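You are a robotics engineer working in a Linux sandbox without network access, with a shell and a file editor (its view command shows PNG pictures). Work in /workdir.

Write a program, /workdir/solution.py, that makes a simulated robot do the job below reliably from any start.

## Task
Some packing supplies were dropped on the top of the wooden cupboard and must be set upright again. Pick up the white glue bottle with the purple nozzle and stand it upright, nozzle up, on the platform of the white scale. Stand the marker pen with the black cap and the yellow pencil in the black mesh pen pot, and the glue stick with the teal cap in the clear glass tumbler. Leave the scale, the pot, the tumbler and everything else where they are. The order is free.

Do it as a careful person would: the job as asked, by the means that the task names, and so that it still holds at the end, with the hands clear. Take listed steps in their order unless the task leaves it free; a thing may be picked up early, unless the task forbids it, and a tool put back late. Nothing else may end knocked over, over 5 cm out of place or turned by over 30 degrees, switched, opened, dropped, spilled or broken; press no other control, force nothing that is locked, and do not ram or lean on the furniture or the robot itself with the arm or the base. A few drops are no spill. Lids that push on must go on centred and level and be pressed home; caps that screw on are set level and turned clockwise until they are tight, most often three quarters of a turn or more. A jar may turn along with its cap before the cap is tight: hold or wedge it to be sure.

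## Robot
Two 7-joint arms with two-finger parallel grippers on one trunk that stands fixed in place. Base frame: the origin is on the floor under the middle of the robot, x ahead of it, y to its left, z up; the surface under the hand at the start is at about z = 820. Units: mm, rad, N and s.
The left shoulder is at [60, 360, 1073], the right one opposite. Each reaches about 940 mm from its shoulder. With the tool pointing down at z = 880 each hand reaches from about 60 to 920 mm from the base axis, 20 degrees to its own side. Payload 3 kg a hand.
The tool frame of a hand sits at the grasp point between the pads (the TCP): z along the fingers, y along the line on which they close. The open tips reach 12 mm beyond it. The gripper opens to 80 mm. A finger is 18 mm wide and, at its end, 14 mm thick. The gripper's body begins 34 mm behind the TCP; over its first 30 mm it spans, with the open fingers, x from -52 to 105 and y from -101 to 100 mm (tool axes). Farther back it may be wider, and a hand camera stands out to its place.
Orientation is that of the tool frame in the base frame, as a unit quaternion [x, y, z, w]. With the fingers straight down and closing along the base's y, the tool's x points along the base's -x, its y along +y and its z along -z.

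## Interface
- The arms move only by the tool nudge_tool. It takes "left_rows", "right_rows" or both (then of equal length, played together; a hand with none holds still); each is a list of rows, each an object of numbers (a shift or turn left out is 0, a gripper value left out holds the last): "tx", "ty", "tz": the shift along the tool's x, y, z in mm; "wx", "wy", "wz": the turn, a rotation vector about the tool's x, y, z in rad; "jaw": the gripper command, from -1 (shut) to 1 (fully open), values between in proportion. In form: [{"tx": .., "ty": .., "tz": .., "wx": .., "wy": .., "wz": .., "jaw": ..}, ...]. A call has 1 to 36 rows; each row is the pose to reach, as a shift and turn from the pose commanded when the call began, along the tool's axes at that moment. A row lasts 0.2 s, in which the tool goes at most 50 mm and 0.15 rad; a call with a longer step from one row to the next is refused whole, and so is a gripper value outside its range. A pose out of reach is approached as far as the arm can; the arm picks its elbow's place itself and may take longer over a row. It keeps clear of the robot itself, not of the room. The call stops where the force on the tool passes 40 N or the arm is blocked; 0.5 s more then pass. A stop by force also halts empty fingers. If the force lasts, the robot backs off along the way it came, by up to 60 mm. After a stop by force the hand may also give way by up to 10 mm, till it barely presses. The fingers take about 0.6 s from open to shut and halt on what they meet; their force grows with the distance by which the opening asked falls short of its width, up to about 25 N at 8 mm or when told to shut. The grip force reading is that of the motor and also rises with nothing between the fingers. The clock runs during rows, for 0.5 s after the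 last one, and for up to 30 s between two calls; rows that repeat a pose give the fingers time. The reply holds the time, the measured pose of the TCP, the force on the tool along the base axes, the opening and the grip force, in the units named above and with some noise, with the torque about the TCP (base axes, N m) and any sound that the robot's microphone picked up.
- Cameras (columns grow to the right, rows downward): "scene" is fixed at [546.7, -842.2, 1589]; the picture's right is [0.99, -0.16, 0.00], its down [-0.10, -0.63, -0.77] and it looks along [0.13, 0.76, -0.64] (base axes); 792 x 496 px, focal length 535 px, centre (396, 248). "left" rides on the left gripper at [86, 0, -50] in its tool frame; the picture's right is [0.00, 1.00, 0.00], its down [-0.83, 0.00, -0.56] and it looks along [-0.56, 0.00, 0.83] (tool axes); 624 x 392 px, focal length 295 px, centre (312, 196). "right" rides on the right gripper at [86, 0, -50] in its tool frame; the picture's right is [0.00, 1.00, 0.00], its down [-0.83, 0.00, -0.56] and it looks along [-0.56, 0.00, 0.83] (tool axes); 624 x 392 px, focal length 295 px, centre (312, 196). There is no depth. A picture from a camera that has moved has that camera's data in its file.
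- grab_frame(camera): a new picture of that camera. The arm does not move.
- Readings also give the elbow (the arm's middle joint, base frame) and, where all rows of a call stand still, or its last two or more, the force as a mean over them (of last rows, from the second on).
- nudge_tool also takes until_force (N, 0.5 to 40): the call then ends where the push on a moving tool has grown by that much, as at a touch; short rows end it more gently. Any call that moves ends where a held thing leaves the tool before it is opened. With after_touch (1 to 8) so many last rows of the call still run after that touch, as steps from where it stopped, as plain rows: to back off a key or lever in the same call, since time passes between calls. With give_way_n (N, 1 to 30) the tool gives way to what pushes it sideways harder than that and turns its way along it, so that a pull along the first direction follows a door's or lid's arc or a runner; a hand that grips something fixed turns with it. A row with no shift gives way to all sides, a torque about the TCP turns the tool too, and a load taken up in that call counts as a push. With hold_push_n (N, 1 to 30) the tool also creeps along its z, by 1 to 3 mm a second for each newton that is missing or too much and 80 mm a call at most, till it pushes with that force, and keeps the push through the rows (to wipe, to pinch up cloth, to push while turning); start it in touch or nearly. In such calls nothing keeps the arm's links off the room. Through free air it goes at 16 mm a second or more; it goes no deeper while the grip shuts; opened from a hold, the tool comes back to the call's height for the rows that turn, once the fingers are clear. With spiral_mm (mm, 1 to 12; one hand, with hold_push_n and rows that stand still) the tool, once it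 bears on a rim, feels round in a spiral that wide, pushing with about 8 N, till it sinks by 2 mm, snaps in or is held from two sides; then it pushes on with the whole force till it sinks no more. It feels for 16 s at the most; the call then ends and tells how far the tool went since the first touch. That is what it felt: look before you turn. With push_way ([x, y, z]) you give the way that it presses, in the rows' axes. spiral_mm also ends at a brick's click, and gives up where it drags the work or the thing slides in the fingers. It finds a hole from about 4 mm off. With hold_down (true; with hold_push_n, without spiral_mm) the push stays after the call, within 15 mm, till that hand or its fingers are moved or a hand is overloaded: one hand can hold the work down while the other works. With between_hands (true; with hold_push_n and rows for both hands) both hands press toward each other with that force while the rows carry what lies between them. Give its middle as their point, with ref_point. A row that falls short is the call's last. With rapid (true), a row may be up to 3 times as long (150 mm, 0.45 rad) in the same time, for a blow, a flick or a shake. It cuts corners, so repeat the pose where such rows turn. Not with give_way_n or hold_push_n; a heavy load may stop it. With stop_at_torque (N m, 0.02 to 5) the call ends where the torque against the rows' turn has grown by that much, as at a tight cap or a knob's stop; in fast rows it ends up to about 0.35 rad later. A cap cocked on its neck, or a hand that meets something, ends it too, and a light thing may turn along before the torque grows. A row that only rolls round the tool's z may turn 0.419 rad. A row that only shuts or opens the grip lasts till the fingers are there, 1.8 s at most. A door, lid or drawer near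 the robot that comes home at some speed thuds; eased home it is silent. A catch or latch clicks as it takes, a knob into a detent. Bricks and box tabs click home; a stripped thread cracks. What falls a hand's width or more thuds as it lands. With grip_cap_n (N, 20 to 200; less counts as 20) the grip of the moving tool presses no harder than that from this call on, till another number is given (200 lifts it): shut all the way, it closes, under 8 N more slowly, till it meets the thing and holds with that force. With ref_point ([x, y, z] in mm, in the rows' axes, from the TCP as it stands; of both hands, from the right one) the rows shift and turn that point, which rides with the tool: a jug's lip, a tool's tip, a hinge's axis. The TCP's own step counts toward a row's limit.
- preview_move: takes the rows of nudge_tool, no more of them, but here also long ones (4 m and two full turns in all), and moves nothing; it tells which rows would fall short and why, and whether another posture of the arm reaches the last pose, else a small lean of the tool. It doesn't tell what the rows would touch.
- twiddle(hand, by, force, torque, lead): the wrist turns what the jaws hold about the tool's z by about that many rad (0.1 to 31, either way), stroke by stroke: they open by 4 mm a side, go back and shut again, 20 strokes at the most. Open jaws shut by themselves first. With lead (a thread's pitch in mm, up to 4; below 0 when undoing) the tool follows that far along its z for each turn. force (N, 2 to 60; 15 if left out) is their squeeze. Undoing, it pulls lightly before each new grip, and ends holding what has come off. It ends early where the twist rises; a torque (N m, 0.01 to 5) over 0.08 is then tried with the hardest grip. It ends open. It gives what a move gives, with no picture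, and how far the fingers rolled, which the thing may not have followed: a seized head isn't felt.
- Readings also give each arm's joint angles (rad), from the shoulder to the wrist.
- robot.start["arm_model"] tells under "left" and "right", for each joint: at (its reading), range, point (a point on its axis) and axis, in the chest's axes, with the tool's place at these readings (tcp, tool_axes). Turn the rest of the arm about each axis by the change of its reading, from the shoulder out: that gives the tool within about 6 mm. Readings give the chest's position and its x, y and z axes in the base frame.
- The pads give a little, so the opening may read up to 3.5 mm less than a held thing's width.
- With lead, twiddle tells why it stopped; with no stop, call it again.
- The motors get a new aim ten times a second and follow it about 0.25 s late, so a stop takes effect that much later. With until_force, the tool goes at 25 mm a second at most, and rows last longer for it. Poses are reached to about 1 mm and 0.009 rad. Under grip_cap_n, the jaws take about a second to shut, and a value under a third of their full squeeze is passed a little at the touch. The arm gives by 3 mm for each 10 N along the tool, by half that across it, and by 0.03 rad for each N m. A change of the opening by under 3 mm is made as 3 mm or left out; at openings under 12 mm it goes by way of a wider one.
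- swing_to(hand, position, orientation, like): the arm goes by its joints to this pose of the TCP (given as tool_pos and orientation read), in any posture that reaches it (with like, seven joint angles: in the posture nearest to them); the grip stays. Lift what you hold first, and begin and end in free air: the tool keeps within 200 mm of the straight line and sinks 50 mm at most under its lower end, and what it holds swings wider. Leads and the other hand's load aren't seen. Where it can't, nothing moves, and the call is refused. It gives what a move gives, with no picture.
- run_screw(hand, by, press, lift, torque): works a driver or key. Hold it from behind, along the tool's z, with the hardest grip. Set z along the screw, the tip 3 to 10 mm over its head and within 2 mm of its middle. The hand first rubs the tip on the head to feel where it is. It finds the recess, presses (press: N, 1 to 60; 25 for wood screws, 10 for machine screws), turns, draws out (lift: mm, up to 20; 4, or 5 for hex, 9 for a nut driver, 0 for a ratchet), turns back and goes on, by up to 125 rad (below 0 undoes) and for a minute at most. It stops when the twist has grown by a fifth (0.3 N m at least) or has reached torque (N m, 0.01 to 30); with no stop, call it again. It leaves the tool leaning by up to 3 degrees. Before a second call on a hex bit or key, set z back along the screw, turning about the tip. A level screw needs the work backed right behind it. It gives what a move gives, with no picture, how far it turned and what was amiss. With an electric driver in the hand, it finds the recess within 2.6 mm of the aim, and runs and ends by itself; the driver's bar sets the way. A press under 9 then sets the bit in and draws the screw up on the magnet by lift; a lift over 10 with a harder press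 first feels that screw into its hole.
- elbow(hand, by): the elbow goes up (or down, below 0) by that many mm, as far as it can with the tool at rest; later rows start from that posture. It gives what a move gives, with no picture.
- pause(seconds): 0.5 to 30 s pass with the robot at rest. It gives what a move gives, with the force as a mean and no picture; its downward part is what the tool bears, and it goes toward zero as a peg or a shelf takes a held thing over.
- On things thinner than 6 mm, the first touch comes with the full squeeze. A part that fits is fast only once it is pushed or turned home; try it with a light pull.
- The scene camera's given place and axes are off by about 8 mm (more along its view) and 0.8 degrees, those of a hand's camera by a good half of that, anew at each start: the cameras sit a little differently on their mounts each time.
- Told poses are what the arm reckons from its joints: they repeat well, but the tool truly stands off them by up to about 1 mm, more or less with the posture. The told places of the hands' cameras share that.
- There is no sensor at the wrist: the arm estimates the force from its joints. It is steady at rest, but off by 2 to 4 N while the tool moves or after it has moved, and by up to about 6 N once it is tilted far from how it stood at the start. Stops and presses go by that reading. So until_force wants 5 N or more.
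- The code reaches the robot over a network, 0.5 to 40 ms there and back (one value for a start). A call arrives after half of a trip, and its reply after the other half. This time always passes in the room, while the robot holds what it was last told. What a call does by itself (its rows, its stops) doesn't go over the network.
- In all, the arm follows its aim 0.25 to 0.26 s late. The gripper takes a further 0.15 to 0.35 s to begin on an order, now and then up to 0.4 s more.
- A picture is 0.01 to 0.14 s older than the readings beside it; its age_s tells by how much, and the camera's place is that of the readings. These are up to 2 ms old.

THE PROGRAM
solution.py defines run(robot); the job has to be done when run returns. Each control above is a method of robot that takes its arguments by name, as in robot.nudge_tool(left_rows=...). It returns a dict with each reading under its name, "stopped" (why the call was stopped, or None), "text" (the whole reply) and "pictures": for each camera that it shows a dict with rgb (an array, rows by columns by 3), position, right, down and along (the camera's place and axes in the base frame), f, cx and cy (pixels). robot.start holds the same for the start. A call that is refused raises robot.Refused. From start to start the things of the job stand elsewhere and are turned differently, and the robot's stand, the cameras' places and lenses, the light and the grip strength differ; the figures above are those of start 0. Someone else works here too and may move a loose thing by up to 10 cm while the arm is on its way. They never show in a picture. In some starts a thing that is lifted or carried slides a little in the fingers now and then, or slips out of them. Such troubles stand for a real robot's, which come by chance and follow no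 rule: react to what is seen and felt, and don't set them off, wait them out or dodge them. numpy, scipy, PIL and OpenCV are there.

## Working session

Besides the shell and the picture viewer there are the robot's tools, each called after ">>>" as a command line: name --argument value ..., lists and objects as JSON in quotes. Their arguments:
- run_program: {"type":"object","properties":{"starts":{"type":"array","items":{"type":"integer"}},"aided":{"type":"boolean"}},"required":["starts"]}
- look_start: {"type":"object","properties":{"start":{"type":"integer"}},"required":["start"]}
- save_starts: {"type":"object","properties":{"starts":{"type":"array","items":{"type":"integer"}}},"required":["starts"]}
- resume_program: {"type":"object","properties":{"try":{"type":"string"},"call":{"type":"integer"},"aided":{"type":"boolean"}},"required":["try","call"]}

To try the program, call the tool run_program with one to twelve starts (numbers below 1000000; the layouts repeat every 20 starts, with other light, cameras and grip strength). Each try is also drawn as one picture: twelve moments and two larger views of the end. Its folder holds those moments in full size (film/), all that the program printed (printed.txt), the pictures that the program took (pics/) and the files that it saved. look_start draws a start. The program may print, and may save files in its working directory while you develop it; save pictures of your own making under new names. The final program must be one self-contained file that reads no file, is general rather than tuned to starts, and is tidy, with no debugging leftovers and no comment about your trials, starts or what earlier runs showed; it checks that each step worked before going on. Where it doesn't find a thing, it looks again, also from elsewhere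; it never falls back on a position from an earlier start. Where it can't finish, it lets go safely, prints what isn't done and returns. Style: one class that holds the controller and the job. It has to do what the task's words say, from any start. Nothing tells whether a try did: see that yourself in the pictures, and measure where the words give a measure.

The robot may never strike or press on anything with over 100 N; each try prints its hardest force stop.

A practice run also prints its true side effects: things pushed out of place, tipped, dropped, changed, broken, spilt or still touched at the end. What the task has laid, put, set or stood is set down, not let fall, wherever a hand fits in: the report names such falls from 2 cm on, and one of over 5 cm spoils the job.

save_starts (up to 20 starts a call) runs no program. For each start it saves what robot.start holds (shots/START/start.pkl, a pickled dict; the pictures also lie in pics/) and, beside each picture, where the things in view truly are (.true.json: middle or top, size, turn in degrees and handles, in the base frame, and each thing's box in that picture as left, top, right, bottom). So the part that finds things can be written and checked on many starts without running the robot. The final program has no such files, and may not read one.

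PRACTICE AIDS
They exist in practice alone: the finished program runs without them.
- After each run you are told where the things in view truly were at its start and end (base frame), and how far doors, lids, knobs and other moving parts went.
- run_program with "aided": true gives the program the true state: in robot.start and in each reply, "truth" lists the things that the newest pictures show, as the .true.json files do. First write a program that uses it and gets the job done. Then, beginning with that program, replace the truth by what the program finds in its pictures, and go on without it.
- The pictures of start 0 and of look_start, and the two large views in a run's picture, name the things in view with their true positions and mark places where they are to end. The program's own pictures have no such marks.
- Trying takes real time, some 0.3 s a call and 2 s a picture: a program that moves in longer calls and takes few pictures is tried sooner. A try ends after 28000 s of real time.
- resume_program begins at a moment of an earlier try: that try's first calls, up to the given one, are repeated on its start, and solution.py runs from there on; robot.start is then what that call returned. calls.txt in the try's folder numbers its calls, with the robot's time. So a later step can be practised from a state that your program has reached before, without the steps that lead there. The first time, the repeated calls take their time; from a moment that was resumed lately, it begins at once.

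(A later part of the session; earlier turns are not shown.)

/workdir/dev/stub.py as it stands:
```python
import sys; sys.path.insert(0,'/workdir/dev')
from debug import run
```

View /workdir/view/ends032.png

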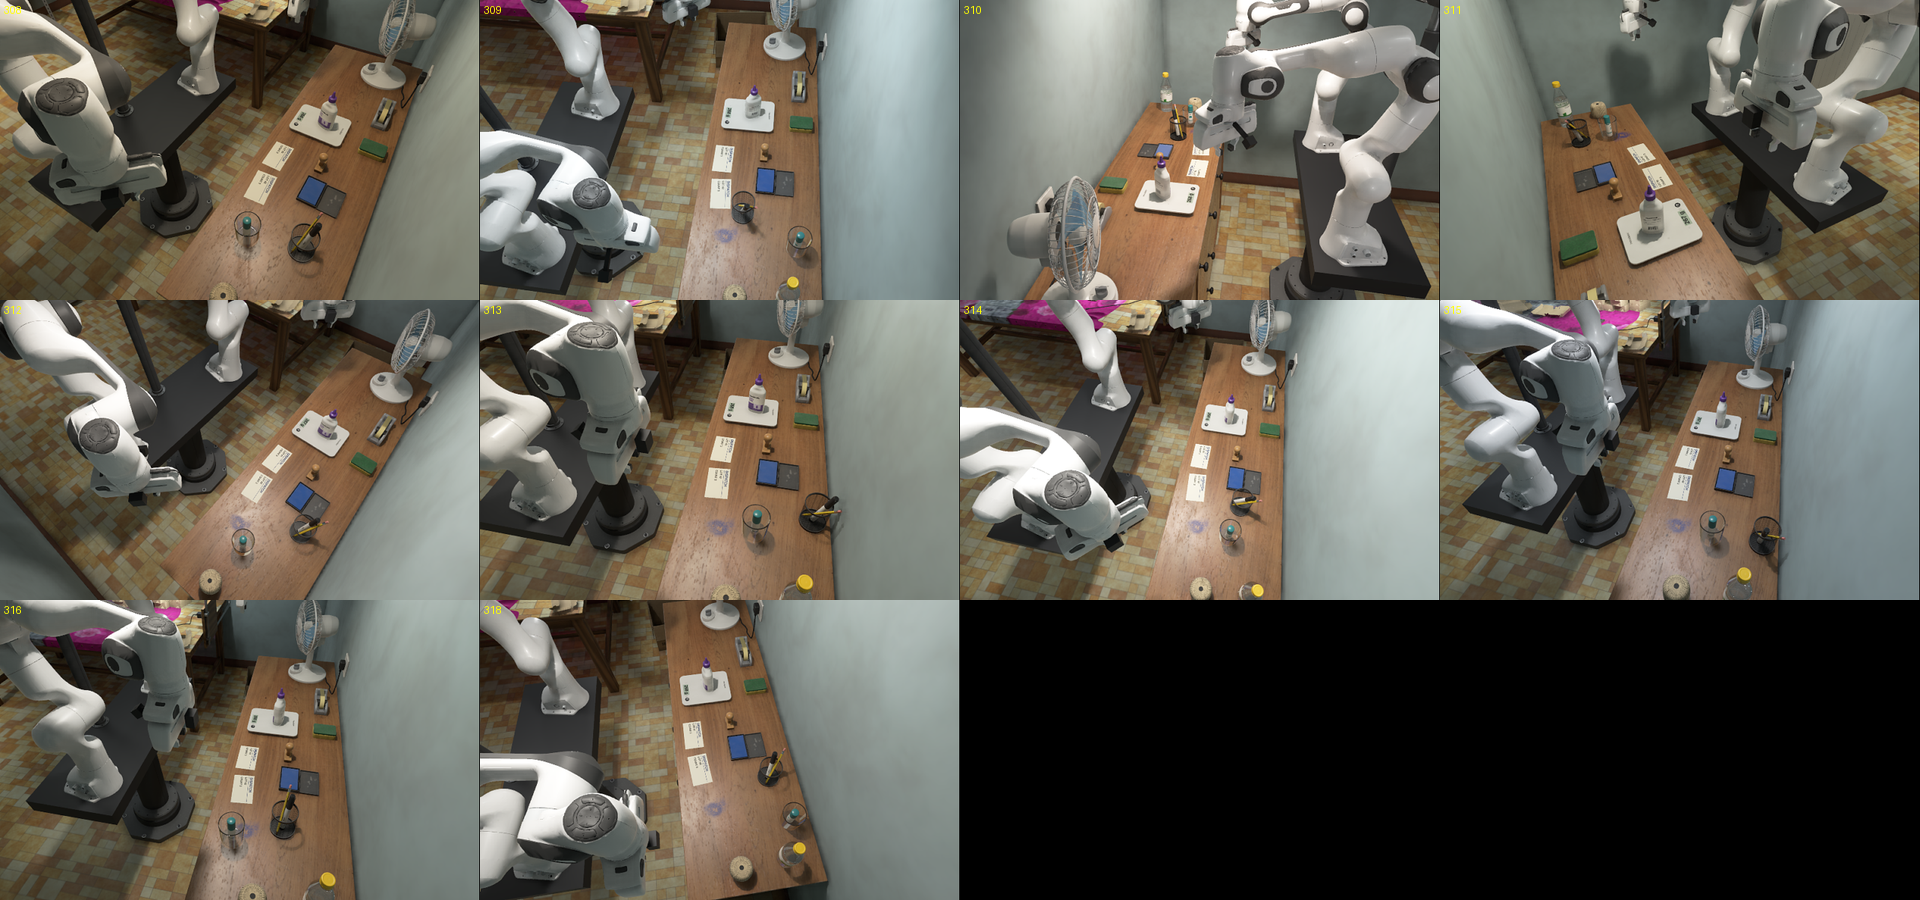

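>>> run_program --starts '[319,320,321,322,323,324,325,326,327,328,329,330]'

```text
start 319: the program ran to its end; ended at 652 s after 358 calls; force stops 0; side effects: none; picture: runs/033_start319/film.png
truly, at the start (base frame, mm): craft glue bottle middle [840.0, -356.0, 841.0], turned -17.0 degrees; kitchen scale pan top [814.0, 250.0, 838.0], turned -90.0 degrees; glue stick middle [662.0, 453.0, 868.0], turned -74.0 degrees; tumbler middle [773.0, -307.0, 866.0], turned -77.0 degrees; pencil middle [817.0, -10.0, 824.0], turned 0.0 degrees; pen pot middle [920.0, -253.0, 869.0], turned 93.0 degrees; marker pen middle [768.0, 454.0, 829.0], turned 77.0 degrees; kitchen scale tare button middle [710.0, 195.0, 839.0], slid to -0.0 (shut 0.0, open 2.0); kitchen scale middle [796.0, 250.0, 829.0], turned -90.0 degrees; dispatch card middle [726.0, -140.0, 821.0], turned -85.0 degrees
truly, at the end (base frame, mm): craft glue bottle middle [814.0, 247.0, 925.0], turned -36.0 degrees; kitchen scale pan top [814.0, 250.0, 838.0], turned -90.0 degrees; glue stick middle [773.0, -308.0, 880.0], turned -116.0 degrees; tumbler middle [773.0, -307.0, 866.0], turned -77.0 degrees; pencil middle [929.0, -271.0, 897.0], turned 158.0 degrees; pen pot middle [920.0, -253.0, 869.0], turned 93.0 degrees; marker pen middle [935.0, -258.0, 890.0], turned -27.0 degrees
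truly, parts that move: kitchen scale tare button slides from 0 (shut) to 2 (open) mm: -0 at the start, -0 to -0 on the way, -0 at the end; desk fan vanes turns from 0 (shut) to 180 (open) degrees: 0 at the start, 0 to 0 on the way, 0 at the end; desk fan speed dial turns from 0 (shut) to 120 (open) degrees: 0 at the start, 0 to 0 on the way, 0 at the end; top packing cupboard drawer slides from 0 (shut) to 348 (open) mm: 0 at the start, 0 to 0 on the way, 0 at the end; middle packing cupboard drawer slides from 0 (shut) to 348 (open) mm: 0 at the start, 0 to 0 on the way, 0 at the end
Trouble with the marker: the marker slipped out of the fingers.

start 320: the program ran to its end; ended at 743 s after 375 calls; force stops 0; side effects: none; picture: runs/033_start320/film.png
truly, at the start (base frame, mm): craft glue bottle middle [706.0, -343.0, 841.0], turned 11.0 degrees; kitchen scale pan top [714.0, 250.0, 838.0], turned -90.0 degrees; glue stick middle [795.0, 545.0, 868.0], turned 78.0 degrees; tumbler middle [779.0, -358.0, 866.0], turned -104.0 degrees; pencil middle [717.0, -10.0, 824.0], turned 0.0 degrees; pen pot middle [852.0, -245.0, 869.0], turned 160.0 degrees; marker pen middle [780.0, 466.0, 829.0], turned 178.0 degrees; lid middle [876.0, -510.0, 1030.0], turned 0.0 degrees; kitchen scale tare button middle [610.0, 195.0, 839.0], slid to -0.0 (shut 0.0, open 2.0); dispatch card middle [626.0, -140.0, 821.0], turned -85.0 degrees; ball of twine middle [719.0, -524.0, 855.0], turned 0.0 degrees; kitchen scale middle [696.0, 250.0, 829.0], turned -90.0 degrees
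truly, at the end (base frame, mm): craft glue bottle middle [705.0, 249.0, 925.0], turned -65.0 degrees; kitchen scale pan top [714.0, 250.0, 838.0], turned -90.0 degrees; glue stick middle [777.0, -358.0, 880.0], turned -81.0 degrees; tumbler middle [779.0, -358.0, 866.0], turned -104.0 degrees; pencil middle [858.0, -260.0, 895.0], turned 126.0 degrees; pen pot middle [852.0, -245.0, 869.0], turned 160.0 degrees; marker pen middle [780.0, 466.0, 829.0], turned 178.0 degrees; ball of twine middle [719.0, -524.0, 855.0], turned 0.0 degrees; desk fan vanes middle [801.0, 720.0, 1085.0], turned to 0.0 degrees (shut 0.0, open 180.0); lid middle [876.0, -510.0, 1030.0], turned 0.0 degrees; kitchen scale tare button middle [610.0, 195.0, 839.0], slid to -0.0 (shut 0.0, open 2.0)
truly, parts that move: kitchen scale tare button slides from 0 (shut) to 2 (open) mm: -0 at the start, -0 to -0 on the way, -0 at the end; desk fan vanes turns from 0 (shut) to 180 (open) degrees: 0 at the start, 0 to 0 on the way, 0 at the end; desk fan speed dial turns from 0 (shut) to 120 (open) degrees: 0 at the start, 0 to 0 on the way, 0 at the end; top packing cupboard drawer slides from 0 (shut) to 348 (open) mm: 0 at the start, 0 to 0 on the way, 0 at the end
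Not done: the marker is not in its place at the pen pot.

start 321: the program ran to its end; ended at 475 s after 255 calls; force stops 0; side effects: none; picture: runs/033_start321/film.png
truly, at the start (base frame, mm): craft glue bottle middle [744.0, -362.0, 841.0], turned -19.0 degrees; kitchen scale pan top [714.0, 250.0, 838.0], turned -90.0 degrees; glue stick middle [670.0, 480.0, 868.0], turned 87.0 degrees; tumbler middle [855.0, -294.0, 866.0], turned 74.0 degrees; pencil middle [717.0, -10.0, 824.0], turned 0.0 degrees; pen pot middle [693.0, -265.0, 869.0], turned -51.0 degrees; marker pen middle [573.0, 416.0, 829.0], turned 51.0 degrees; kitchen scale tare button middle [610.0, 195.0, 839.0], slid to -0.0 (shut 0.0, open 2.0); kitchen scale middle [696.0, 250.0, 829.0], turned -90.0 degrees; dispatch card middle [626.0, -140.0, 821.0], turned -85.0 degrees; dispatch card middle [616.0, 20.0, 821.0], turned -90.0 degrees; lid middle [876.0, -510.0, 1030.0], turned 0.0 degrees; rubber stamp middle [776.0, 50.0, 859.0], turned -90.0 degrees; ink pad middle [826.0, -70.0, 828.0], turned -90.0 degrees; ball of twine middle [719.0, -524.0, 855.0], turned 0.0 degrees
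truly, at the end (base frame, mm): craft glue bottle middle [716.0, 260.0, 925.0], turned -25.0 degrees; kitchen scale pan top [714.0, 250.0, 838.0], turned -90.0 degrees; glue stick middle [855.0, -295.0, 880.0], turned 27.0 degrees; tumbler middle [855.0, -294.0, 866.0], turned 74.0 degrees; pencil middle [693.0, -249.0, 895.0], turned -63.0 degrees; pen pot middle [693.0, -266.0, 869.0], turned -51.0 degrees; marker pen middle [689.0, -273.0, 885.0], turned -71.0 degrees; ball of twine middle [719.0, -524.0, 855.0], turned 0.0 degrees; desk fan vanes middle [801.0, 720.0, 1085.0], turned to 0.0 degrees (shut 0.0, open 180.0); lid middle [876.0, -510.0, 1030.0], turned 0.0 degrees; kitchen scale tare button middle [610.0, 195.0, 839.0], slid to -0.0 (shut 0.0, open 2.0)
truly, parts that move: kitchen scale tare button slides from 0 (shut) to 2 (open) mm: -0 at the start, -0 to -0 on the way, -0 at the end; desk fan vanes turns from 0 (shut) to 180 (open) degrees: 0 at the start, 0 to 0 on the way, 0 at the end; desk fan speed dial turns from 0 (shut) to 120 (open) degrees: 0 at the start, 0 to 0 on the way, 0 at the end; top packing cupboard drawer slides from 0 (shut) to 348 (open) mm: 0 at the start, 0 to 0 on the way, 0 at the end; right packing cupboard door turns from 0 (shut) to 108 (open) degrees: 0 at the start, 0 to 0 on the way, 0 at the end

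start 322: the program ran to its end; ended at 594 s after 307 calls; force stops 0; side effects: none; picture: runs/033_start322/film.png
truly, at the start (base frame, mm): craft glue bottle middle [643.0, -387.0, 841.0], turned -174.0 degrees; kitchen scale pan top [714.0, 250.0, 838.0], turned -90.0 degrees; glue stick middle [729.0, 509.0, 868.0], turned -143.0 degrees; tumbler middle [757.0, -384.0, 866.0], turned 131.0 degrees; pencil middle [717.0, -10.0, 824.0], turned 0.0 degrees; pen pot middle [782.0, -211.0, 869.0], turned -11.0 degrees; marker pen middle [642.0, 478.0, 829.0], turned 49.0 degrees; kitchen scale tare button middle [610.0, 195.0, 839.0], slid to -0.0 (shut 0.0, open 2.0); dispatch card middle [626.0, -140.0, 821.0], turned -85.0 degrees; kitchen scale middle [696.0, 250.0, 829.0], turned -90.0 degrees; dispatch card middle [616.0, 20.0, 821.0], turned -90.0 degrees; ink pad middle [826.0, -70.0, 828.0], turned -90.0 degrees; rubber stamp middle [776.0, 50.0, 859.0], turned -90.0 degrees
truly, at the end (base frame, mm): craft glue bottle middle [713.0, 252.0, 925.0], turned 158.0 degrees; kitchen scale pan top [714.0, 250.0, 838.0], turned -90.0 degrees; glue stick middle [757.0, -382.0, 880.0], turned 48.0 degrees; tumbler middle [757.0, -384.0, 866.0], turned 131.0 degrees; pencil middle [799.0, -205.0, 896.0], turned -127.0 degrees; pen pot middle [782.0, -211.0, 869.0], turned -11.0 degrees; marker pen middle [791.0, -196.0, 891.0], turned 59.0 degrees; ball of twine middle [719.0, -524.0, 855.0], turned 0.0 degrees; desk fan vanes middle [801.0, 720.0, 1085.0], turned to 0.0 degrees (shut 0.0, open 180.0); lid middle [876.0, -510.0, 1030.0], turned 0.0 degrees; kitchen scale tare button middle [610.0, 195.0, 839.0], slid to -0.0 (shut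 0.0, open 2.0)
truly, parts that move: kitchen scale tare button slides from 0 (shut) to 2 (open) mm: -0 at the start, -0 to -0 on the way, -0 at the end; desk fan vanes turns from 0 (shut) to 180 (open) degrees: 0 at the start, 0 to 0 on the way, 0 at the end; desk fan speed dial turns from 0 (shut) to 120 (open) degrees: 0 at the start, 0 to 0 on the way, 0 at the end; right packing cupboard door turns from 0 (shut) to 108 (open) degrees: 0 at the start, 0 to 0 on the way, 0 at the end; top packing cupboard drawer slides from 0 (shut) to 348 (open) mm: 0 at the start, 0 to 0 on the way, 0 at the end

start 323: the program ran to its end; ended at 644 s after 337 calls; force stops 0; side effects: none; picture: runs/033_start323/film.png
truly, at the start (base frame, mm): craft glue bottle middle [818.0, -259.0, 841.0], turned 2.0 degrees; kitchen scale pan top [814.0, 350.0, 838.0], turned -90.0 degrees; glue stick middle [902.0, 507.0, 868.0], turned -60.0 degrees; tumbler middle [960.0, -265.0, 866.0], turned -60.0 degrees; pencil middle [817.0, 90.0, 824.0], turned 0.0 degrees; pen pot middle [862.0, -153.0, 869.0], turned 86.0 degrees; marker pen middle [700.0, 511.0, 829.0], turned 27.0 degrees; kitchen scale tare button middle [710.0, 295.0, 839.0], slid to -0.0 (shut 0.0, open 2.0)
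truly, at the end (base frame, mm): craft glue bottle middle [814.0, 349.0, 925.0], turned 129.0 degrees; glue stick middle [959.0, -266.0, 880.0], turned -122.0 degrees; tumbler middle [960.0, -265.0, 866.0], turned -60.0 degrees; pencil middle [861.0, -136.0, 895.0], turned -112.0 degrees; pen pot middle [862.0, -153.0, 869.0], turned 86.0 degrees; marker pen middle [868.0, -149.0, 885.0], turned 67.0 degrees; kitchen scale tare button middle [710.0, 295.0, 839.0], slid to -0.0 (shut 0.0, open 2.0)
truly, parts that move: kitchen scale tare button slides from 0 (shut) to 2 (open) mm: -0 at the start, -0 to -0 on the way, -0 at the end; desk fan vanes turns from 0 (shut) to 180 (open) degrees: 0 at the start, 0 to 0 on the way, 0 at the end; desk fan speed dial turns from 0 (shut) to 120 (open) degrees: 0 at the start, 0 to 0 on the way, 0 at the end; top packing cupboard drawer slides from 0 (shut) to 348 (open) mm: 0 at the start, 0 to 0 on the way, 0 at the end; right packing cupboard door turns from 0 (shut) to 108 (open) degrees: 0 at the start, 0 to 0 on the way, 0 at the end
Trouble with the marker: the marker slipped out of the fingers.

start 324: the program ran to its end; ended at 605 s after 316 calls; force stops 0; side effects: none; picture: runs/033_start324/film.png
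truly, at the start (base frame, mm): craft glue bottle middle [709.0, -302.0, 841.0], turned 7.0 degrees; kitchen scale pan top [714.0, 300.0, 838.0], turned -90.0 degrees; glue stick middle [603.0, 483.0, 868.0], turned 117.0 degrees; tumbler middle [784.0, -280.0, 866.0], turned 31.0 degrees; pencil middle [717.0, 40.0, 824.0], turned 0.0 degrees; pen pot middle [934.0, -250.0, 869.0], turned 2.0 degrees; marker pen middle [594.0, 604.0, 829.0], turned 96.0 degrees; lid middle [876.0, -460.0, 1030.0], turned 0.0 degrees; kitchen scale tare button middle [610.0, 245.0, 839.0], slid to -0.0 (shut 0.0, open 2.0); dispatch card middle [626.0, -90.0, 821.0], turned -85.0 degrees; kitchen scale middle [696.0, 300.0, 829.0], turned -90.0 degrees; ball of twine middle [719.0, -474.0, 855.0], turned 0.0 degrees; water bottle middle [876.0, -460.0, 926.0], turned 0.0 degrees; dispatch card middle [616.0, 70.0, 821.0], turned -90.0 degrees
truly, at the end (base frame, mm): craft glue bottle middle [712.0, 301.0, 925.0], turned -18.0 degrees; kitchen scale pan top [714.0, 300.0, 838.0], turned -90.0 degrees; glue stick middle [784.0, -280.0, 880.0], turned 175.0 degrees; tumbler middle [784.0, -280.0, 866.0], turned 31.0 degrees; pencil middle [943.0, -267.0, 896.0], turned 151.0 degrees; pen pot middle [934.0, -250.0, 869.0], turned 2.0 degrees; marker pen middle [948.0, -257.0, 890.0], turned -24.0 degrees; ball of twine middle [719.0, -474.0, 855.0], turned 0.0 degrees; lid middle [876.0, -460.0, 1030.0], turned 0.0 degrees; kitchen scale tare button middle [610.0, 245.0, 839.0], slid to -0.0 (shut 0.0, open 2.0); kitchen scale middle [696.0, 300.0, 829.0], turned -90.0 degrees; desk fan vanes middle [801.0, 770.0, 1085.0], turned to 0.0 degrees (shut 0.0, open 180.0)
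truly, parts that move: kitchen scale tare button slides from 0 (shut) to 2 (open) mm: -0 at the start, -0 to -0 on the way, -0 at the end; desk fan vanes turns from 0 (shut) to 180 (open) degrees: 0 at the start, 0 to 0 on the way, 0 at the end; desk fan speed dial turns from 0 (shut) to 120 (open) degrees: 0 at the start, 0 to 0 on the way, 0 at the end; top packing cupboard drawer slides from 0 (shut) to 348 (open) mm: 0 at the start, 0 to 0 on the way, 0 at the end

start 325: the program ran to its end; ended at 504 s after 276 calls; force stops 0; side effects: none; picture: runs/033_start325/film.png
truly, at the start (base frame, mm): craft glue bottle middle [770.0, -398.0, 841.0], turned -4.0 degrees; kitchen scale pan top [764.0, 200.0, 838.0], turned -90.0 degrees; glue stick middle [926.0, 257.0, 868.0], turned -37.0 degrees; tumbler middle [950.0, -390.0, 866.0], turned 65.0 degrees; pencil middle [767.0, -60.0, 824.0], turned 0.0 degrees; pen pot middle [836.0, -346.0, 869.0], turned -118.0 degrees; marker pen middle [641.0, 553.0, 829.0], turned -145.0 degrees; kitchen scale tare button middle [660.0, 145.0, 839.0], slid to -0.0 (shut 0.0, open 2.0); kitchen scale middle [746.0, 200.0, 829.0], turned -90.0 degrees; dispatch card middle [676.0, -190.0, 821.0], turned -85.0 degrees
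truly, at the end (base frame, mm): craft glue bottle middle [762.0, 201.0, 925.0], turned -82.0 degrees; kitchen scale pan top [764.0, 200.0, 838.0], turned -90.0 degrees; glue stick middle [949.0, -391.0, 880.0], turned -5.0 degrees; tumbler middle [950.0, -390.0, 866.0], turned 65.0 degrees; pencil middle [840.0, -329.0, 895.0], turned -132.0 degrees; pen pot middle [836.0, -346.0, 869.0], turned -118.0 degrees; marker pen middle [850.0, -336.0, 890.0], turned 41.0 degrees; desk fan vanes middle [851.0, 670.0, 1085.0], turned to 0.0 degrees (shut 0.0, open 180.0); ball of twine middle [769.0, -574.0, 855.0], turned 0.0 degrees
truly, parts that move: kitchen scale tare button slides from 0 (shut) to 2 (open) mm: -0 at the start, -0 to -0 on the way, -0 at the end; desk fan vanes turns from 0 (shut) to 180 (open) degrees: 0 at the start, 0 to 0 on the way, 0 at the end; desk fan speed dial turns from 0 (shut) to 120 (open) degrees: 0 at the start, 0 to 0 on the way, 0 at the end; top packing cupboard drawer slides from 0 (shut) to 348 (open) mm: 0 at the start, 0 to 0 on the way, 0 at the end

start 326: the program ran to its end; ended at 544 s after 289 calls; force stops 0; side effects: none; picture: runs/033_start326/film.png
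truly, at the start (base frame, mm): craft glue bottle middle [705.0, -348.0, 841.0], turned 8.0 degrees; kitchen scale pan top [714.0, 250.0, 838.0], turned -90.0 degrees; glue stick middle [617.0, 594.0, 868.0], turned 161.0 degrees; tumbler middle [928.0, -392.0, 866.0], turned 132.0 degrees; pencil middle [717.0, -10.0, 824.0], turned 0.0 degrees; pen pot middle [797.0, -382.0, 869.0], turned -75.0 degrees; marker pen middle [762.0, 425.0, 829.0], turned 109.0 degrees; lid middle [876.0, -510.0, 1030.0], turned 0.0 degrees; kitchen scale tare button middle [610.0, 195.0, 839.0], slid to -0.0 (shut 0.0, open 2.0); kitchen scale middle [696.0, 250.0, 829.0], turned -90.0 degrees; dispatch card middle [626.0, -140.0, 821.0], turned -85.0 degrees; ball of twine middle [719.0, -524.0, 855.0], turned 0.0 degrees; water bottle middle [876.0, -510.0, 926.0], turned 0.0 degrees; rubber stamp middle [776.0, 50.0, 859.0], turned -90.0 degrees
truly, at the end (base frame, mm): craft glue bottle middle [714.0, 248.0, 925.0], turned -7.0 degrees; kitchen scale pan top [714.0, 250.0, 838.0], turned -90.0 degrees; glue stick middle [927.0, -391.0, 880.0], turned 88.0 degrees; tumbler middle [928.0, -392.0, 866.0], turned 132.0 degrees; pencil middle [813.0, -390.0, 896.0], turned -174.0 degrees; pen pot middle [797.0, -382.0, 869.0], turned -75.0 degrees; marker pen middle [813.0, -377.0, 890.0], turned 10.0 degrees; ball of twine middle [719.0, -524.0, 855.0], turned 0.0 degrees; desk fan vanes middle [801.0, 720.0, 1085.0], turned to 0.0 degrees (shut 0.0, open 180.0); lid middle [876.0, -510.0, 1030.0], turned 0.0 degrees; kitchen scale tare button middle [610.0, 195.0, 839.0], slid to -0.0 (shut 0.0, open 2.0)
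truly, parts that move: kitchen scale tare button slides from 0 (shut) to 2 (open) mm: -0 at the start, -0 to -0 on the way, -0 at the end; desk fan vanes turns from 0 (shut) to 180 (open) degrees: 0 at the start, 0 to 0 on the way, 0 at the end; desk fan speed dial turns from 0 (shut) to 120 (open) degrees: 0 at the start, 0 to 0 on the way, 0 at the end; top packing cupboard drawer slides from 0 (shut) to 348 (open) mm: 0 at the start, 0 to 0 on the way, 0 at the end

start 327: the program ran to its end; ended at 522 s after 280 calls; force stops 0; side effects: none; picture: runs/033_start327/film.png
truly, at the start (base frame, mm): craft glue bottle middle [790.0, -258.0, 841.0], turned -17.0 degrees; kitchen scale pan top [764.0, 350.0, 838.0], turned -90.0 degrees; glue stick middle [897.0, 550.0, 868.0], turned 65.0 degrees; tumbler middle [936.0, -217.0, 866.0], turned -43.0 degrees; pencil middle [767.0, 90.0, 824.0], turned 0.0 degrees; pen pot middle [740.0, -180.0, 869.0], turned 77.0 degrees; marker pen middle [670.0, 574.0, 829.0], turned 144.0 degrees; kitchen scale tare button middle [660.0, 295.0, 839.0], slid to -0.0 (shut 0.0, open 2.0); kitchen scale middle [746.0, 350.0, 829.0], turned -90.0 degrees; dispatch card middle [676.0, -40.0, 821.0], turned -85.0 degrees; dispatch card middle [666.0, 120.0, 821.0], turned -90.0 degrees
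truly, at the end (base frame, mm): craft glue bottle middle [761.0, 347.0, 925.0], turned -19.0 degrees; kitchen scale pan top [764.0, 350.0, 838.0], turned -90.0 degrees; glue stick middle [934.0, -216.0, 880.0], turned 108.0 degrees; tumbler middle [936.0, -217.0, 866.0], turned -43.0 degrees; pencil middle [756.0, -188.0, 895.0], turned 125.0 degrees; pen pot middle [741.0, -180.0, 869.0], turned 77.0 degrees; marker pen middle [746.0, -196.0, 890.0], turned -62.0 degrees; kitchen scale tare button middle [660.0, 295.0, 839.0], slid to -0.0 (shut 0.0, open 2.0); ball of twine middle [769.0, -424.0, 855.0], turned 0.0 degrees; kitchen scale middle [746.0, 350.0, 829.0], turned -90.0 degrees
truly, parts that move: kitchen scale tare button slides from 0 (shut) to 2 (open) mm: -0 at the start, -0 to -0 on the way, -0 at the end; desk fan vanes turns from 0 (shut) to 180 (open) degrees: 0 at the start, 0 to 0 on the way, 0 at the end; desk fan speed dial turns from 0 (shut) to 120 (open) degrees: 0 at the start, 0 to 0 on the way, 0 at the end; top packing cupboard drawer slides from 0 (shut) to 348 (open) mm: 0 at the start, 0 to 0 on the way, 0 at the end; right packing cupboard door turns from 0 (shut) to 108 (open) degrees: 0 at the start, 0 to 0 on the way, 0 at the end; left packing cupboard door turns from 0 (shut) to 108 (open) degrees: 0 at the start, 0 to 0 on the way, 0 at the end

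start 328: the program ran to its end; ended at 565 s after 297 calls; force stops 0; side effects: none; picture: runs/033_start328/film.png
truly, at the start (base frame, mm): craft glue bottle middle [746.0, -308.0, 841.0], turned -25.0 degrees; kitchen scale pan top [714.0, 300.0, 838.0], turned -90.0 degrees; glue stick middle [773.0, 466.0, 868.0], turned -89.0 degrees; tumbler middle [678.0, -276.0, 866.0], turned -40.0 degrees; pencil middle [717.0, 40.0, 824.0], turned 0.0 degrees; pen pot middle [840.0, -228.0, 869.0], turned 123.0 degrees; marker pen middle [624.0, 460.0, 829.0], turned 7.0 degrees; kitchen scale tare button middle [610.0, 245.0, 839.0], slid to -0.0 (shut 0.0, open 2.0); lid middle [876.0, -460.0, 1030.0], turned 0.0 degrees; kitchen scale middle [696.0, 300.0, 829.0], turned -90.0 degrees; ball of twine middle [719.0, -474.0, 855.0], turned 0.0 degrees; dispatch card middle [616.0, 70.0, 821.0], turned -90.0 degrees; dispatch card middle [626.0, -90.0, 821.0], turned -85.0 degrees; rubber stamp middle [776.0, 100.0, 859.0], turned -90.0 degrees; water bottle middle [876.0, -460.0, 926.0], turned 0.0 degrees
truly, at the end (base frame, mm): craft glue bottle middle [713.0, 299.0, 925.0], turned -24.0 degrees; kitchen scale pan top [714.0, 300.0, 838.0], turned -90.0 degrees; glue stick middle [679.0, -277.0, 880.0], turned -179.0 degrees; tumbler middle [678.0, -276.0, 866.0], turned -41.0 degrees; pencil middle [857.0, -223.0, 895.0], turned -133.0 degrees; pen pot middle [840.0, -228.0, 869.0], turned 123.0 degrees; marker pen middle [847.0, -213.0, 890.0], turned 65.0 degrees; ball of twine middle [719.0, -474.0, 855.0], turned 0.0 degrees; lid middle [876.0, -460.0, 1030.0], turned 0.0 degrees; kitchen scale tare button middle [610.0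, 245.0, 839.0], slid to -0.0 (shut 0.0, open 2.0); kitchen scale middle [696.0, 300.0, 829.0], turned -90.0 degrees; desk fan vanes middle [801.0, 770.0, 1085.0], turned to 0.0 degrees (shut 0.0, open 180.0)
truly, parts that move: kitchen scale tare button slides from 0 (shut) to 2 (open) mm: -0 at the start, -0 to -0 on the way, -0 at the end; desk fan vanes turns from 0 (shut) to 180 (open) degrees: 0 at the start, 0 to 0 on the way, 0 at the end; desk fan speed dial turns from 0 (shut) to 120 (open) degrees: 0 at the start, 0 to 0 on the way, 0 at the end; right packing cupboard door turns from 0 (shut) to 108 (open) degrees: 0 at the start, 0 to 0 on the way, 0 at the end; top packing cupboard drawer slides from 0 (shut) to 348 (open) mm: 0 at the start, 0 to 0 on the way, 0 at the end

start 329: the program ran to its end; ended at 513 s after 275 calls; force stops 0; side effects: none; picture: runs/033_start329/film.png
truly, at the start (base frame, mm): craft glue bottle middle [768.0, -307.0, 841.0], turned 3.0 degrees; kitchen scale pan top [764.0, 300.0, 838.0], turned -90.0 degrees; glue stick middle [897.0, 593.0, 868.0], turned 71.0 degrees; tumbler middle [961.0, -271.0, 866.0], turned 74.0 degrees; pencil middle [767.0, 40.0, 824.0], turned 0.0 degrees; pen pot middle [765.0, -164.0, 869.0], turned 89.0 degrees; marker pen middle [805.0, 470.0, 829.0], turned -176.0 degrees; kitchen scale tare button middle [660.0, 245.0, 839.0], slid to -0.0 (shut 0.0, open 2.0); kitchen scale middle [746.0, 300.0, 829.0], turned -90.0 degrees; lid middle [926.0, -460.0, 1030.0], turned 0.0 degrees; dispatch card middle [676.0, -90.0, 821.0], turned -85.0 degrees; dispatch card middle [666.0, 70.0, 821.0], turned -90.0 degrees; rubber stamp middle [826.0, 100.0,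 859.0], turned -90.0 degrees; ball of twine middle [769.0, -474.0, 855.0], turned 0.0 degrees
truly, at the end (base frame, mm): craft glue bottle middle [764.0, 302.0, 925.0], turned -20.0 degrees; kitchen scale pan top [764.0, 300.0, 838.0], turned -90.0 degrees; glue stick middle [960.0, -271.0, 880.0], turned 6.0 degrees; tumbler middle [961.0, -271.0, 866.0], turned 74.0 degrees; pencil middle [776.0, -177.0, 895.0], turned 108.0 degrees; pen pot middle [765.0, -164.0, 869.0], turned 89.0 degrees; marker pen middle [759.0, -172.0, 885.0], turned -74.0 degrees; ball of twine middle [769.0, -474.0, 855.0], turned 0.0 degrees; kitchen scale tare button middle [660.0, 245.0, 839.0], slid to -0.0 (shut 0.0, open 2.0)
truly, parts that move: kitchen scale tare button slides from 0 (shut) to 2 (open) mm: -0 at the start, -0 to -0 on the way, -0 at the end; desk fan vanes turns from 0 (shut) to 180 (open) degrees: 0 at the start, 0 to 0 on the way, 0 at the end; desk fan speed dial turns from 0 (shut) to 120 (open) degrees: 0 at the start, 0 to 0 on the way, 0 at the end; top packing cupboard drawer slides from 0 (shut) to 348 (open) mm: 0 at the start, 0 to 0 on the way, 0 at the end

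start 330: the program ran to its end; ended at 576 s after 302 calls; force stops 0; side effects: none; picture: runs/033_start330/film.png
truly, at the start (base frame, mm): craft glue bottle middle [722.0, -379.0, 905.0], turned 2.0 degrees; kitchen scale pan top [714.0, 300.0, 838.0], turned -90.0 degrees; glue stick middle [630.0, 692.0, 868.0], turned -41.0 degrees; tumbler middle [718.0, -315.0, 866.0], turned -22.0 degrees; pencil middle [717.0, 40.0, 824.0], turned 0.0 degrees; pen pot middle [752.0, -173.0, 869.0], turned -166.0 degrees; marker pen middle [632.0, 554.0, 829.0], turned 22.0 degrees; kitchen scale tare button middle [610.0, 245.0, 839.0], slid to -0.0 (shut 0.0, open 2.0); dispatch card middle [626.0, -90.0, 821.0], turned -85.0 degrees
truly, at the end (base frame, mm): craft glue bottle middle [713.0, 299.0, 925.0], turned 129.0 degrees; kitchen scale pan top [714.0, 300.0, 838.0], turned -90.0 degrees; glue stick middle [715.0, -316.0, 880.0], turned -131.0 degrees; tumbler middle [718.0, -315.0, 866.0], turned -22.0 degrees; pencil middle [771.0, -176.0, 896.0], turned 134.0 degrees; pen pot middle [752.0, -173.0, 869.0], turned -166.0 degrees; marker pen middle [762.0, -187.0, 890.0], turned -48.0 degrees; ball of twine middle [719.0, -474.0, 855.0], turned 0.0 degrees; lid middle [876.0, -460.0, 1030.0], turned 0.0 degrees; kitchen scale tare button middle [610.0, 245.0, 839.0], slid to -0.0 (shut 0.0, open 2.0); kitchen scale middle [696.0, 300.0, 829.0], turned -90.0 degrees; desk fan vanes middle [801.0, 770.0, 1085.0], turned to 0.0 degrees (shut 0.0, open 180.0)
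truly, parts that move: kitchen scale tare button slides from 0 (shut) to 2 (open) mm: -0 at the start, -0 to -0 on the way, -0 at the end; desk fan vanes turns from 0 (shut) to 180 (open) degrees: 0 at the start, 0 to 0 on the way, 0 at the end; desk fan speed dial turns from 0 (shut) to 120 (open) degrees: 0 at the start, 0 to 0 on the way, 0 at the end; top packing cupboard drawer slides from 0 (shut) to 348 (open) mm: 0 at the start, 0 to 0 on the way, 0 at the end
```

```bash
cd /workdir; cmp solution.py dev/bak/sol_032.py && echo "solution.py = sol_032"; python - <<'EOF'
L=[l.split() for l in open('/workdir/runs/033_start320/calls.txt')]
s={'nudge_tool':'n','swing_to':'s','pause':'.','grab_frame':'G'}
for k in range(0,len(L),50): print(L[k][0],L[k][1],''.join(s.get(l[-1],'?') for l in L[k:k+50]))
EOF
ls runs/033_start320/pics | grep png | wc -l
```

```text
solution.py = sol_032
1 2.3 n.GGn.GGn.GGn.GGn.GGn.GGss.Gs.Gs.Gs.Gs.Gs.Gs.Gs.Gs
51 95.2 s.Gs.Gnsss.Gnn.Gnnnnssss.GGnnn.GGnn.GGnss.Gnn.Gnnn
101 188.1 nss.GGnnn.GGnn.GGss.Gs.Gs.Gs.Gs.Gns.Gnn.Gnnnnsssss
151 278.1 .GGsssss.GGnnn.GGnn.GGss.Gs.Gns.Gnn.Gnnnnss.GGnnn.
201 366.9 GGnn.GGnssss.Gnn.Gn.Gs.Gs.Gs.Gs.Gs.Gs.Gss.Gs.Gs.Gs
251 458.3 .Gs.Gs.Gsss.Gnss.Gnn.Gnnnnnssss.GGnnn.GGnns.GGnnn.
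301 574.8 GGnn.GGss.Gs.Gs.Gs.Gss.Gs.Gs.Gs.Gs.Gs.Gss.Gs.Gs.Gs
351 680.1 s.Gs.Gs.Gss.Gs.Gs.Gs.Gss
114
```

View /workdir/runs/033_start320/film.png

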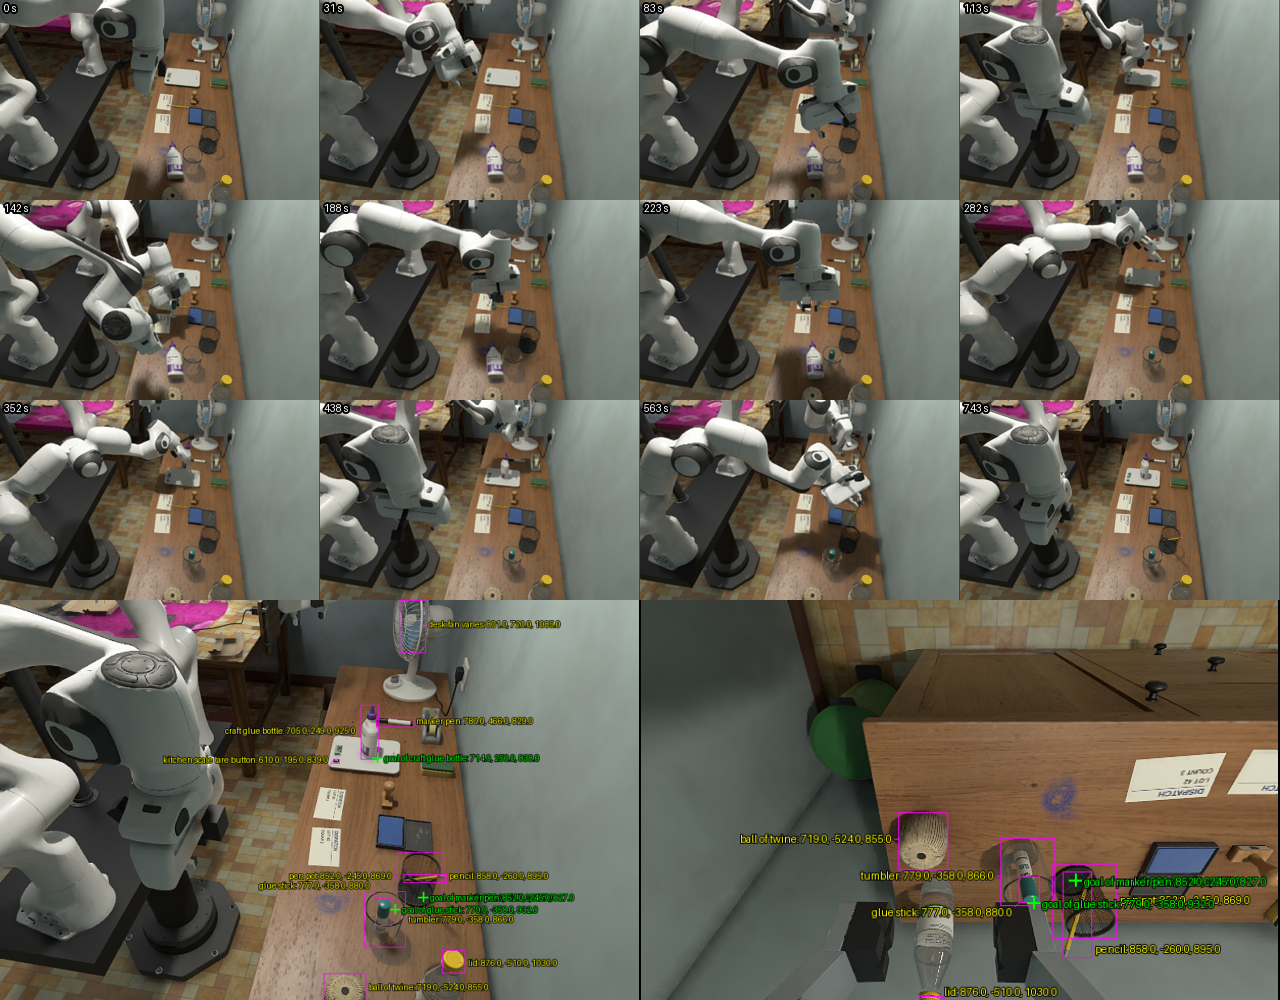

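```bash
cd /workdir; cmp dev/sol.py dev/bak/sol_032.py && cp dev/stub.py solution.py
```

```text
(no output)
```

>>> run_program --starts '[320]' --aided true

```text
start 320: the program ran to its end; ended at 731 s after 377 calls; force stops 0; side effects: none; picture: runs/034_start320/film.png
truly, at the start (base frame, mm): craft glue bottle middle [706.0, -343.0, 841.0], turned 11.0 degrees; kitchen scale pan top [714.0, 250.0, 838.0], turned -90.0 degrees; glue stick middle [795.0, 545.0, 868.0], turned 78.0 degrees; tumbler middle [779.0, -358.0, 866.0], turned -104.0 degrees; pencil middle [717.0, -10.0, 824.0], turned 0.0 degrees; pen pot middle [852.0, -245.0, 869.0], turned 160.0 degrees; marker pen middle [780.0, 466.0, 829.0], turned 178.0 degrees; lid middle [876.0, -510.0, 1030.0], turned 0.0 degrees; kitchen scale tare button middle [610.0, 195.0, 839.0], slid to -0.0 (shut 0.0, open 2.0); dispatch card middle [626.0, -140.0, 821.0], turned -85.0 degrees; ball of twine middle [719.0, -524.0, 855.0], turned 0.0 degrees; kitchen scale middle [696.0, 250.0, 829.0], turned -90.0 degrees
truly, at the end (base frame, mm): craft glue bottle middle [712.0, 256.0, 925.0], turned -55.0 degrees; kitchen scale pan top [714.0, 250.0, 838.0], turned -90.0 degrees; glue stick middle [778.0, -359.0, 880.0], turned -142.0 degrees; tumbler middle [779.0, -358.0, 866.0], turned -104.0 degrees; pencil middle [717.0, -10.0, 824.0], turned 0.0 degrees; pen pot middle [852.0, -245.0, 869.0], turned 160.0 degrees; marker pen middle [780.0, 466.0, 829.0], turned 178.0 degrees; ball of twine middle [719.0, -524.0, 855.0], turned 0.0 degrees; desk fan vanes middle [801.0, 720.0, 1085.0], turned to 0.0 degrees (shut 0.0, open 180.0); lid middle [876.0, -510.0,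 1030.0], turned 0.0 degrees; kitchen scale tare button middle [610.0, 195.0, 839.0], slid to -0.0 (shut 0.0, open 2.0)
truly, parts that move: kitchen scale tare button slides from 0 (shut) to 2 (open) mm: -0 at the start, -0 to -0 on the way, -0 at the end; desk fan vanes turns from 0 (shut) to 180 (open) degrees: 0 at the start, 0 to 0 on the way, 0 at the end; desk fan speed dial turns from 0 (shut) to 120 (open) degrees: 0 at the start, 0 to 0 on the way, 0 at the end; top packing cupboard drawer slides from 0 (shut) to 348 (open) mm: 0 at the start, 0 to 0 on the way, 0 at the end; right packing cupboard door turns from 0 (shut) to 108 (open) degrees: 0 at the start, 0 to 0 on the way, 0 at the end
Trouble with the glue stick: the glue stick slipped out of the fingers.
Not done: the marker is not in its place at the pen pot.
Not done: the pencil is not in its place at the pen pot.
```

```bash
cd /workdir; cp dev/bak/sol_032.py solution.py; grep -n "marker\|BACK\|REVIEW\|aim " runs/034_start320/log.txt | cut -c1-210 | head -60
```

```text
8: 40   50s  find marker v17 q0.72 [781.5 468.2 818.9] t88 err[  1.5   2.2 -10.1] tt0 (6.4s)
29:100  179s BACK OFF RuntimeError: the glue stick slipped out of the fingers
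31:102  182s REVIEW ['scale']
50:146  259s REVIEW ['scale']
75:207  356s REVIEW ['tumbler']
93:244  422s REVIEW ['pen pot', 'tumbler']
97:256  438s PLAN marker c4: NONE (4.3s)
98:273  461s PLAN marker c4: NONE (3.9s)
99:290  486s PLAN marker c4: NONE (3.8s)
100:290  486s PLAN marker c-3: NONE (4.0s)
101:290  486s PLAN marker c-10: NONE (4.2s)
102:290  486s PLAN marker c-17: NONE (4.1s)
103:290  486s PLAN marker c4: NONE (3.4s)
104:290  486s CLEARING for marker: NONE (3.4s)
105:290  486s PLAN marker c-3: NONE (3.5s)
106:290  486s CLEARING for marker: NONE (3.5s)
107:290  486s PLAN marker c-10: NONE (3.7s)
108:290  486s CLEARING for marker: NONE (3.7s)
109:290  486s PLAN marker c-17: NONE (3.8s)
110:290  486s CLEARING for marker: NONE (3.8s)
125:315  556s REVIEW ['pen pot', 'scale', 'tumbler']
131:335  615s PLAN marker c4: NONE (4.3s)
132:335  615s PLAN marker c-3: NONE (4.4s)
133:335  615s PLAN marker c-10: NONE (4.8s)
134:335  615s PLAN marker c-17: NONE (4.7s)
135:335  615s PLAN marker c4: NONE (3.8s)
136:335  615s PLAN marker c4: NONE (3.5s)
137:335  615s CLEARING for marker: NONE (7.2s)
138:335  615s PLAN marker c-3: NONE (4.1s)
139:335  615s PLAN marker c-3: NONE (3.6s)
140:335  615s CLEARING for marker: NONE (7.8s)
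141:335  615s PLAN marker c-10: NONE (4.4s)
142:335  615s PLAN marker c-10: NONE (3.1s)
143:335  615s CLEARING for marker: NONE (7.4s)
144:335  615s PLAN marker c-17: NONE (4.2s)
145:335  615s PLAN marker c-17: NONE (4.2s)
146:335  615s CLEARING for marker: NONE (8.4s)
159:335  615s REVIEW ['pen pot', 'scale', 'tumbler']
165:355  671s PLAN marker c4: NONE (4.8s)
166:355  671s PLAN marker c-3: NONE (4.0s)
167:355  671s PLAN marker c-10: NONE (4.2s)
168:355  671s PLAN marker c-17: NONE (4.9s)
169:355  671s PLAN marker c4: NONE (4.0s)
170:355  671s PLAN marker c4: NONE (3.6s)
171:355  671s CLEARING for marker: NONE (7.6s)
172:355  671s PLAN marker c-3: NONE (3.4s)
173:355  671s PLAN marker c-3: NONE (3.6s)
174:355  671s CLEARING for marker: NONE (7.0s)
175:355  671s PLAN marker c-10: NONE (4.2s)
176:355  671s PLAN marker c-10: NONE (3.7s)
177:355  671s CLEARING for marker: NONE (7.9s)
178:355  671s PLAN marker c-17: NONE (3.9s)
179:355  671s PLAN marker c-17: NONE (3.7s)
180:355  671s CLEARING for marker: NONE (7.6s)
193:355  671s REVIEW ['pen pot', 'scale', 'tumbler']
```

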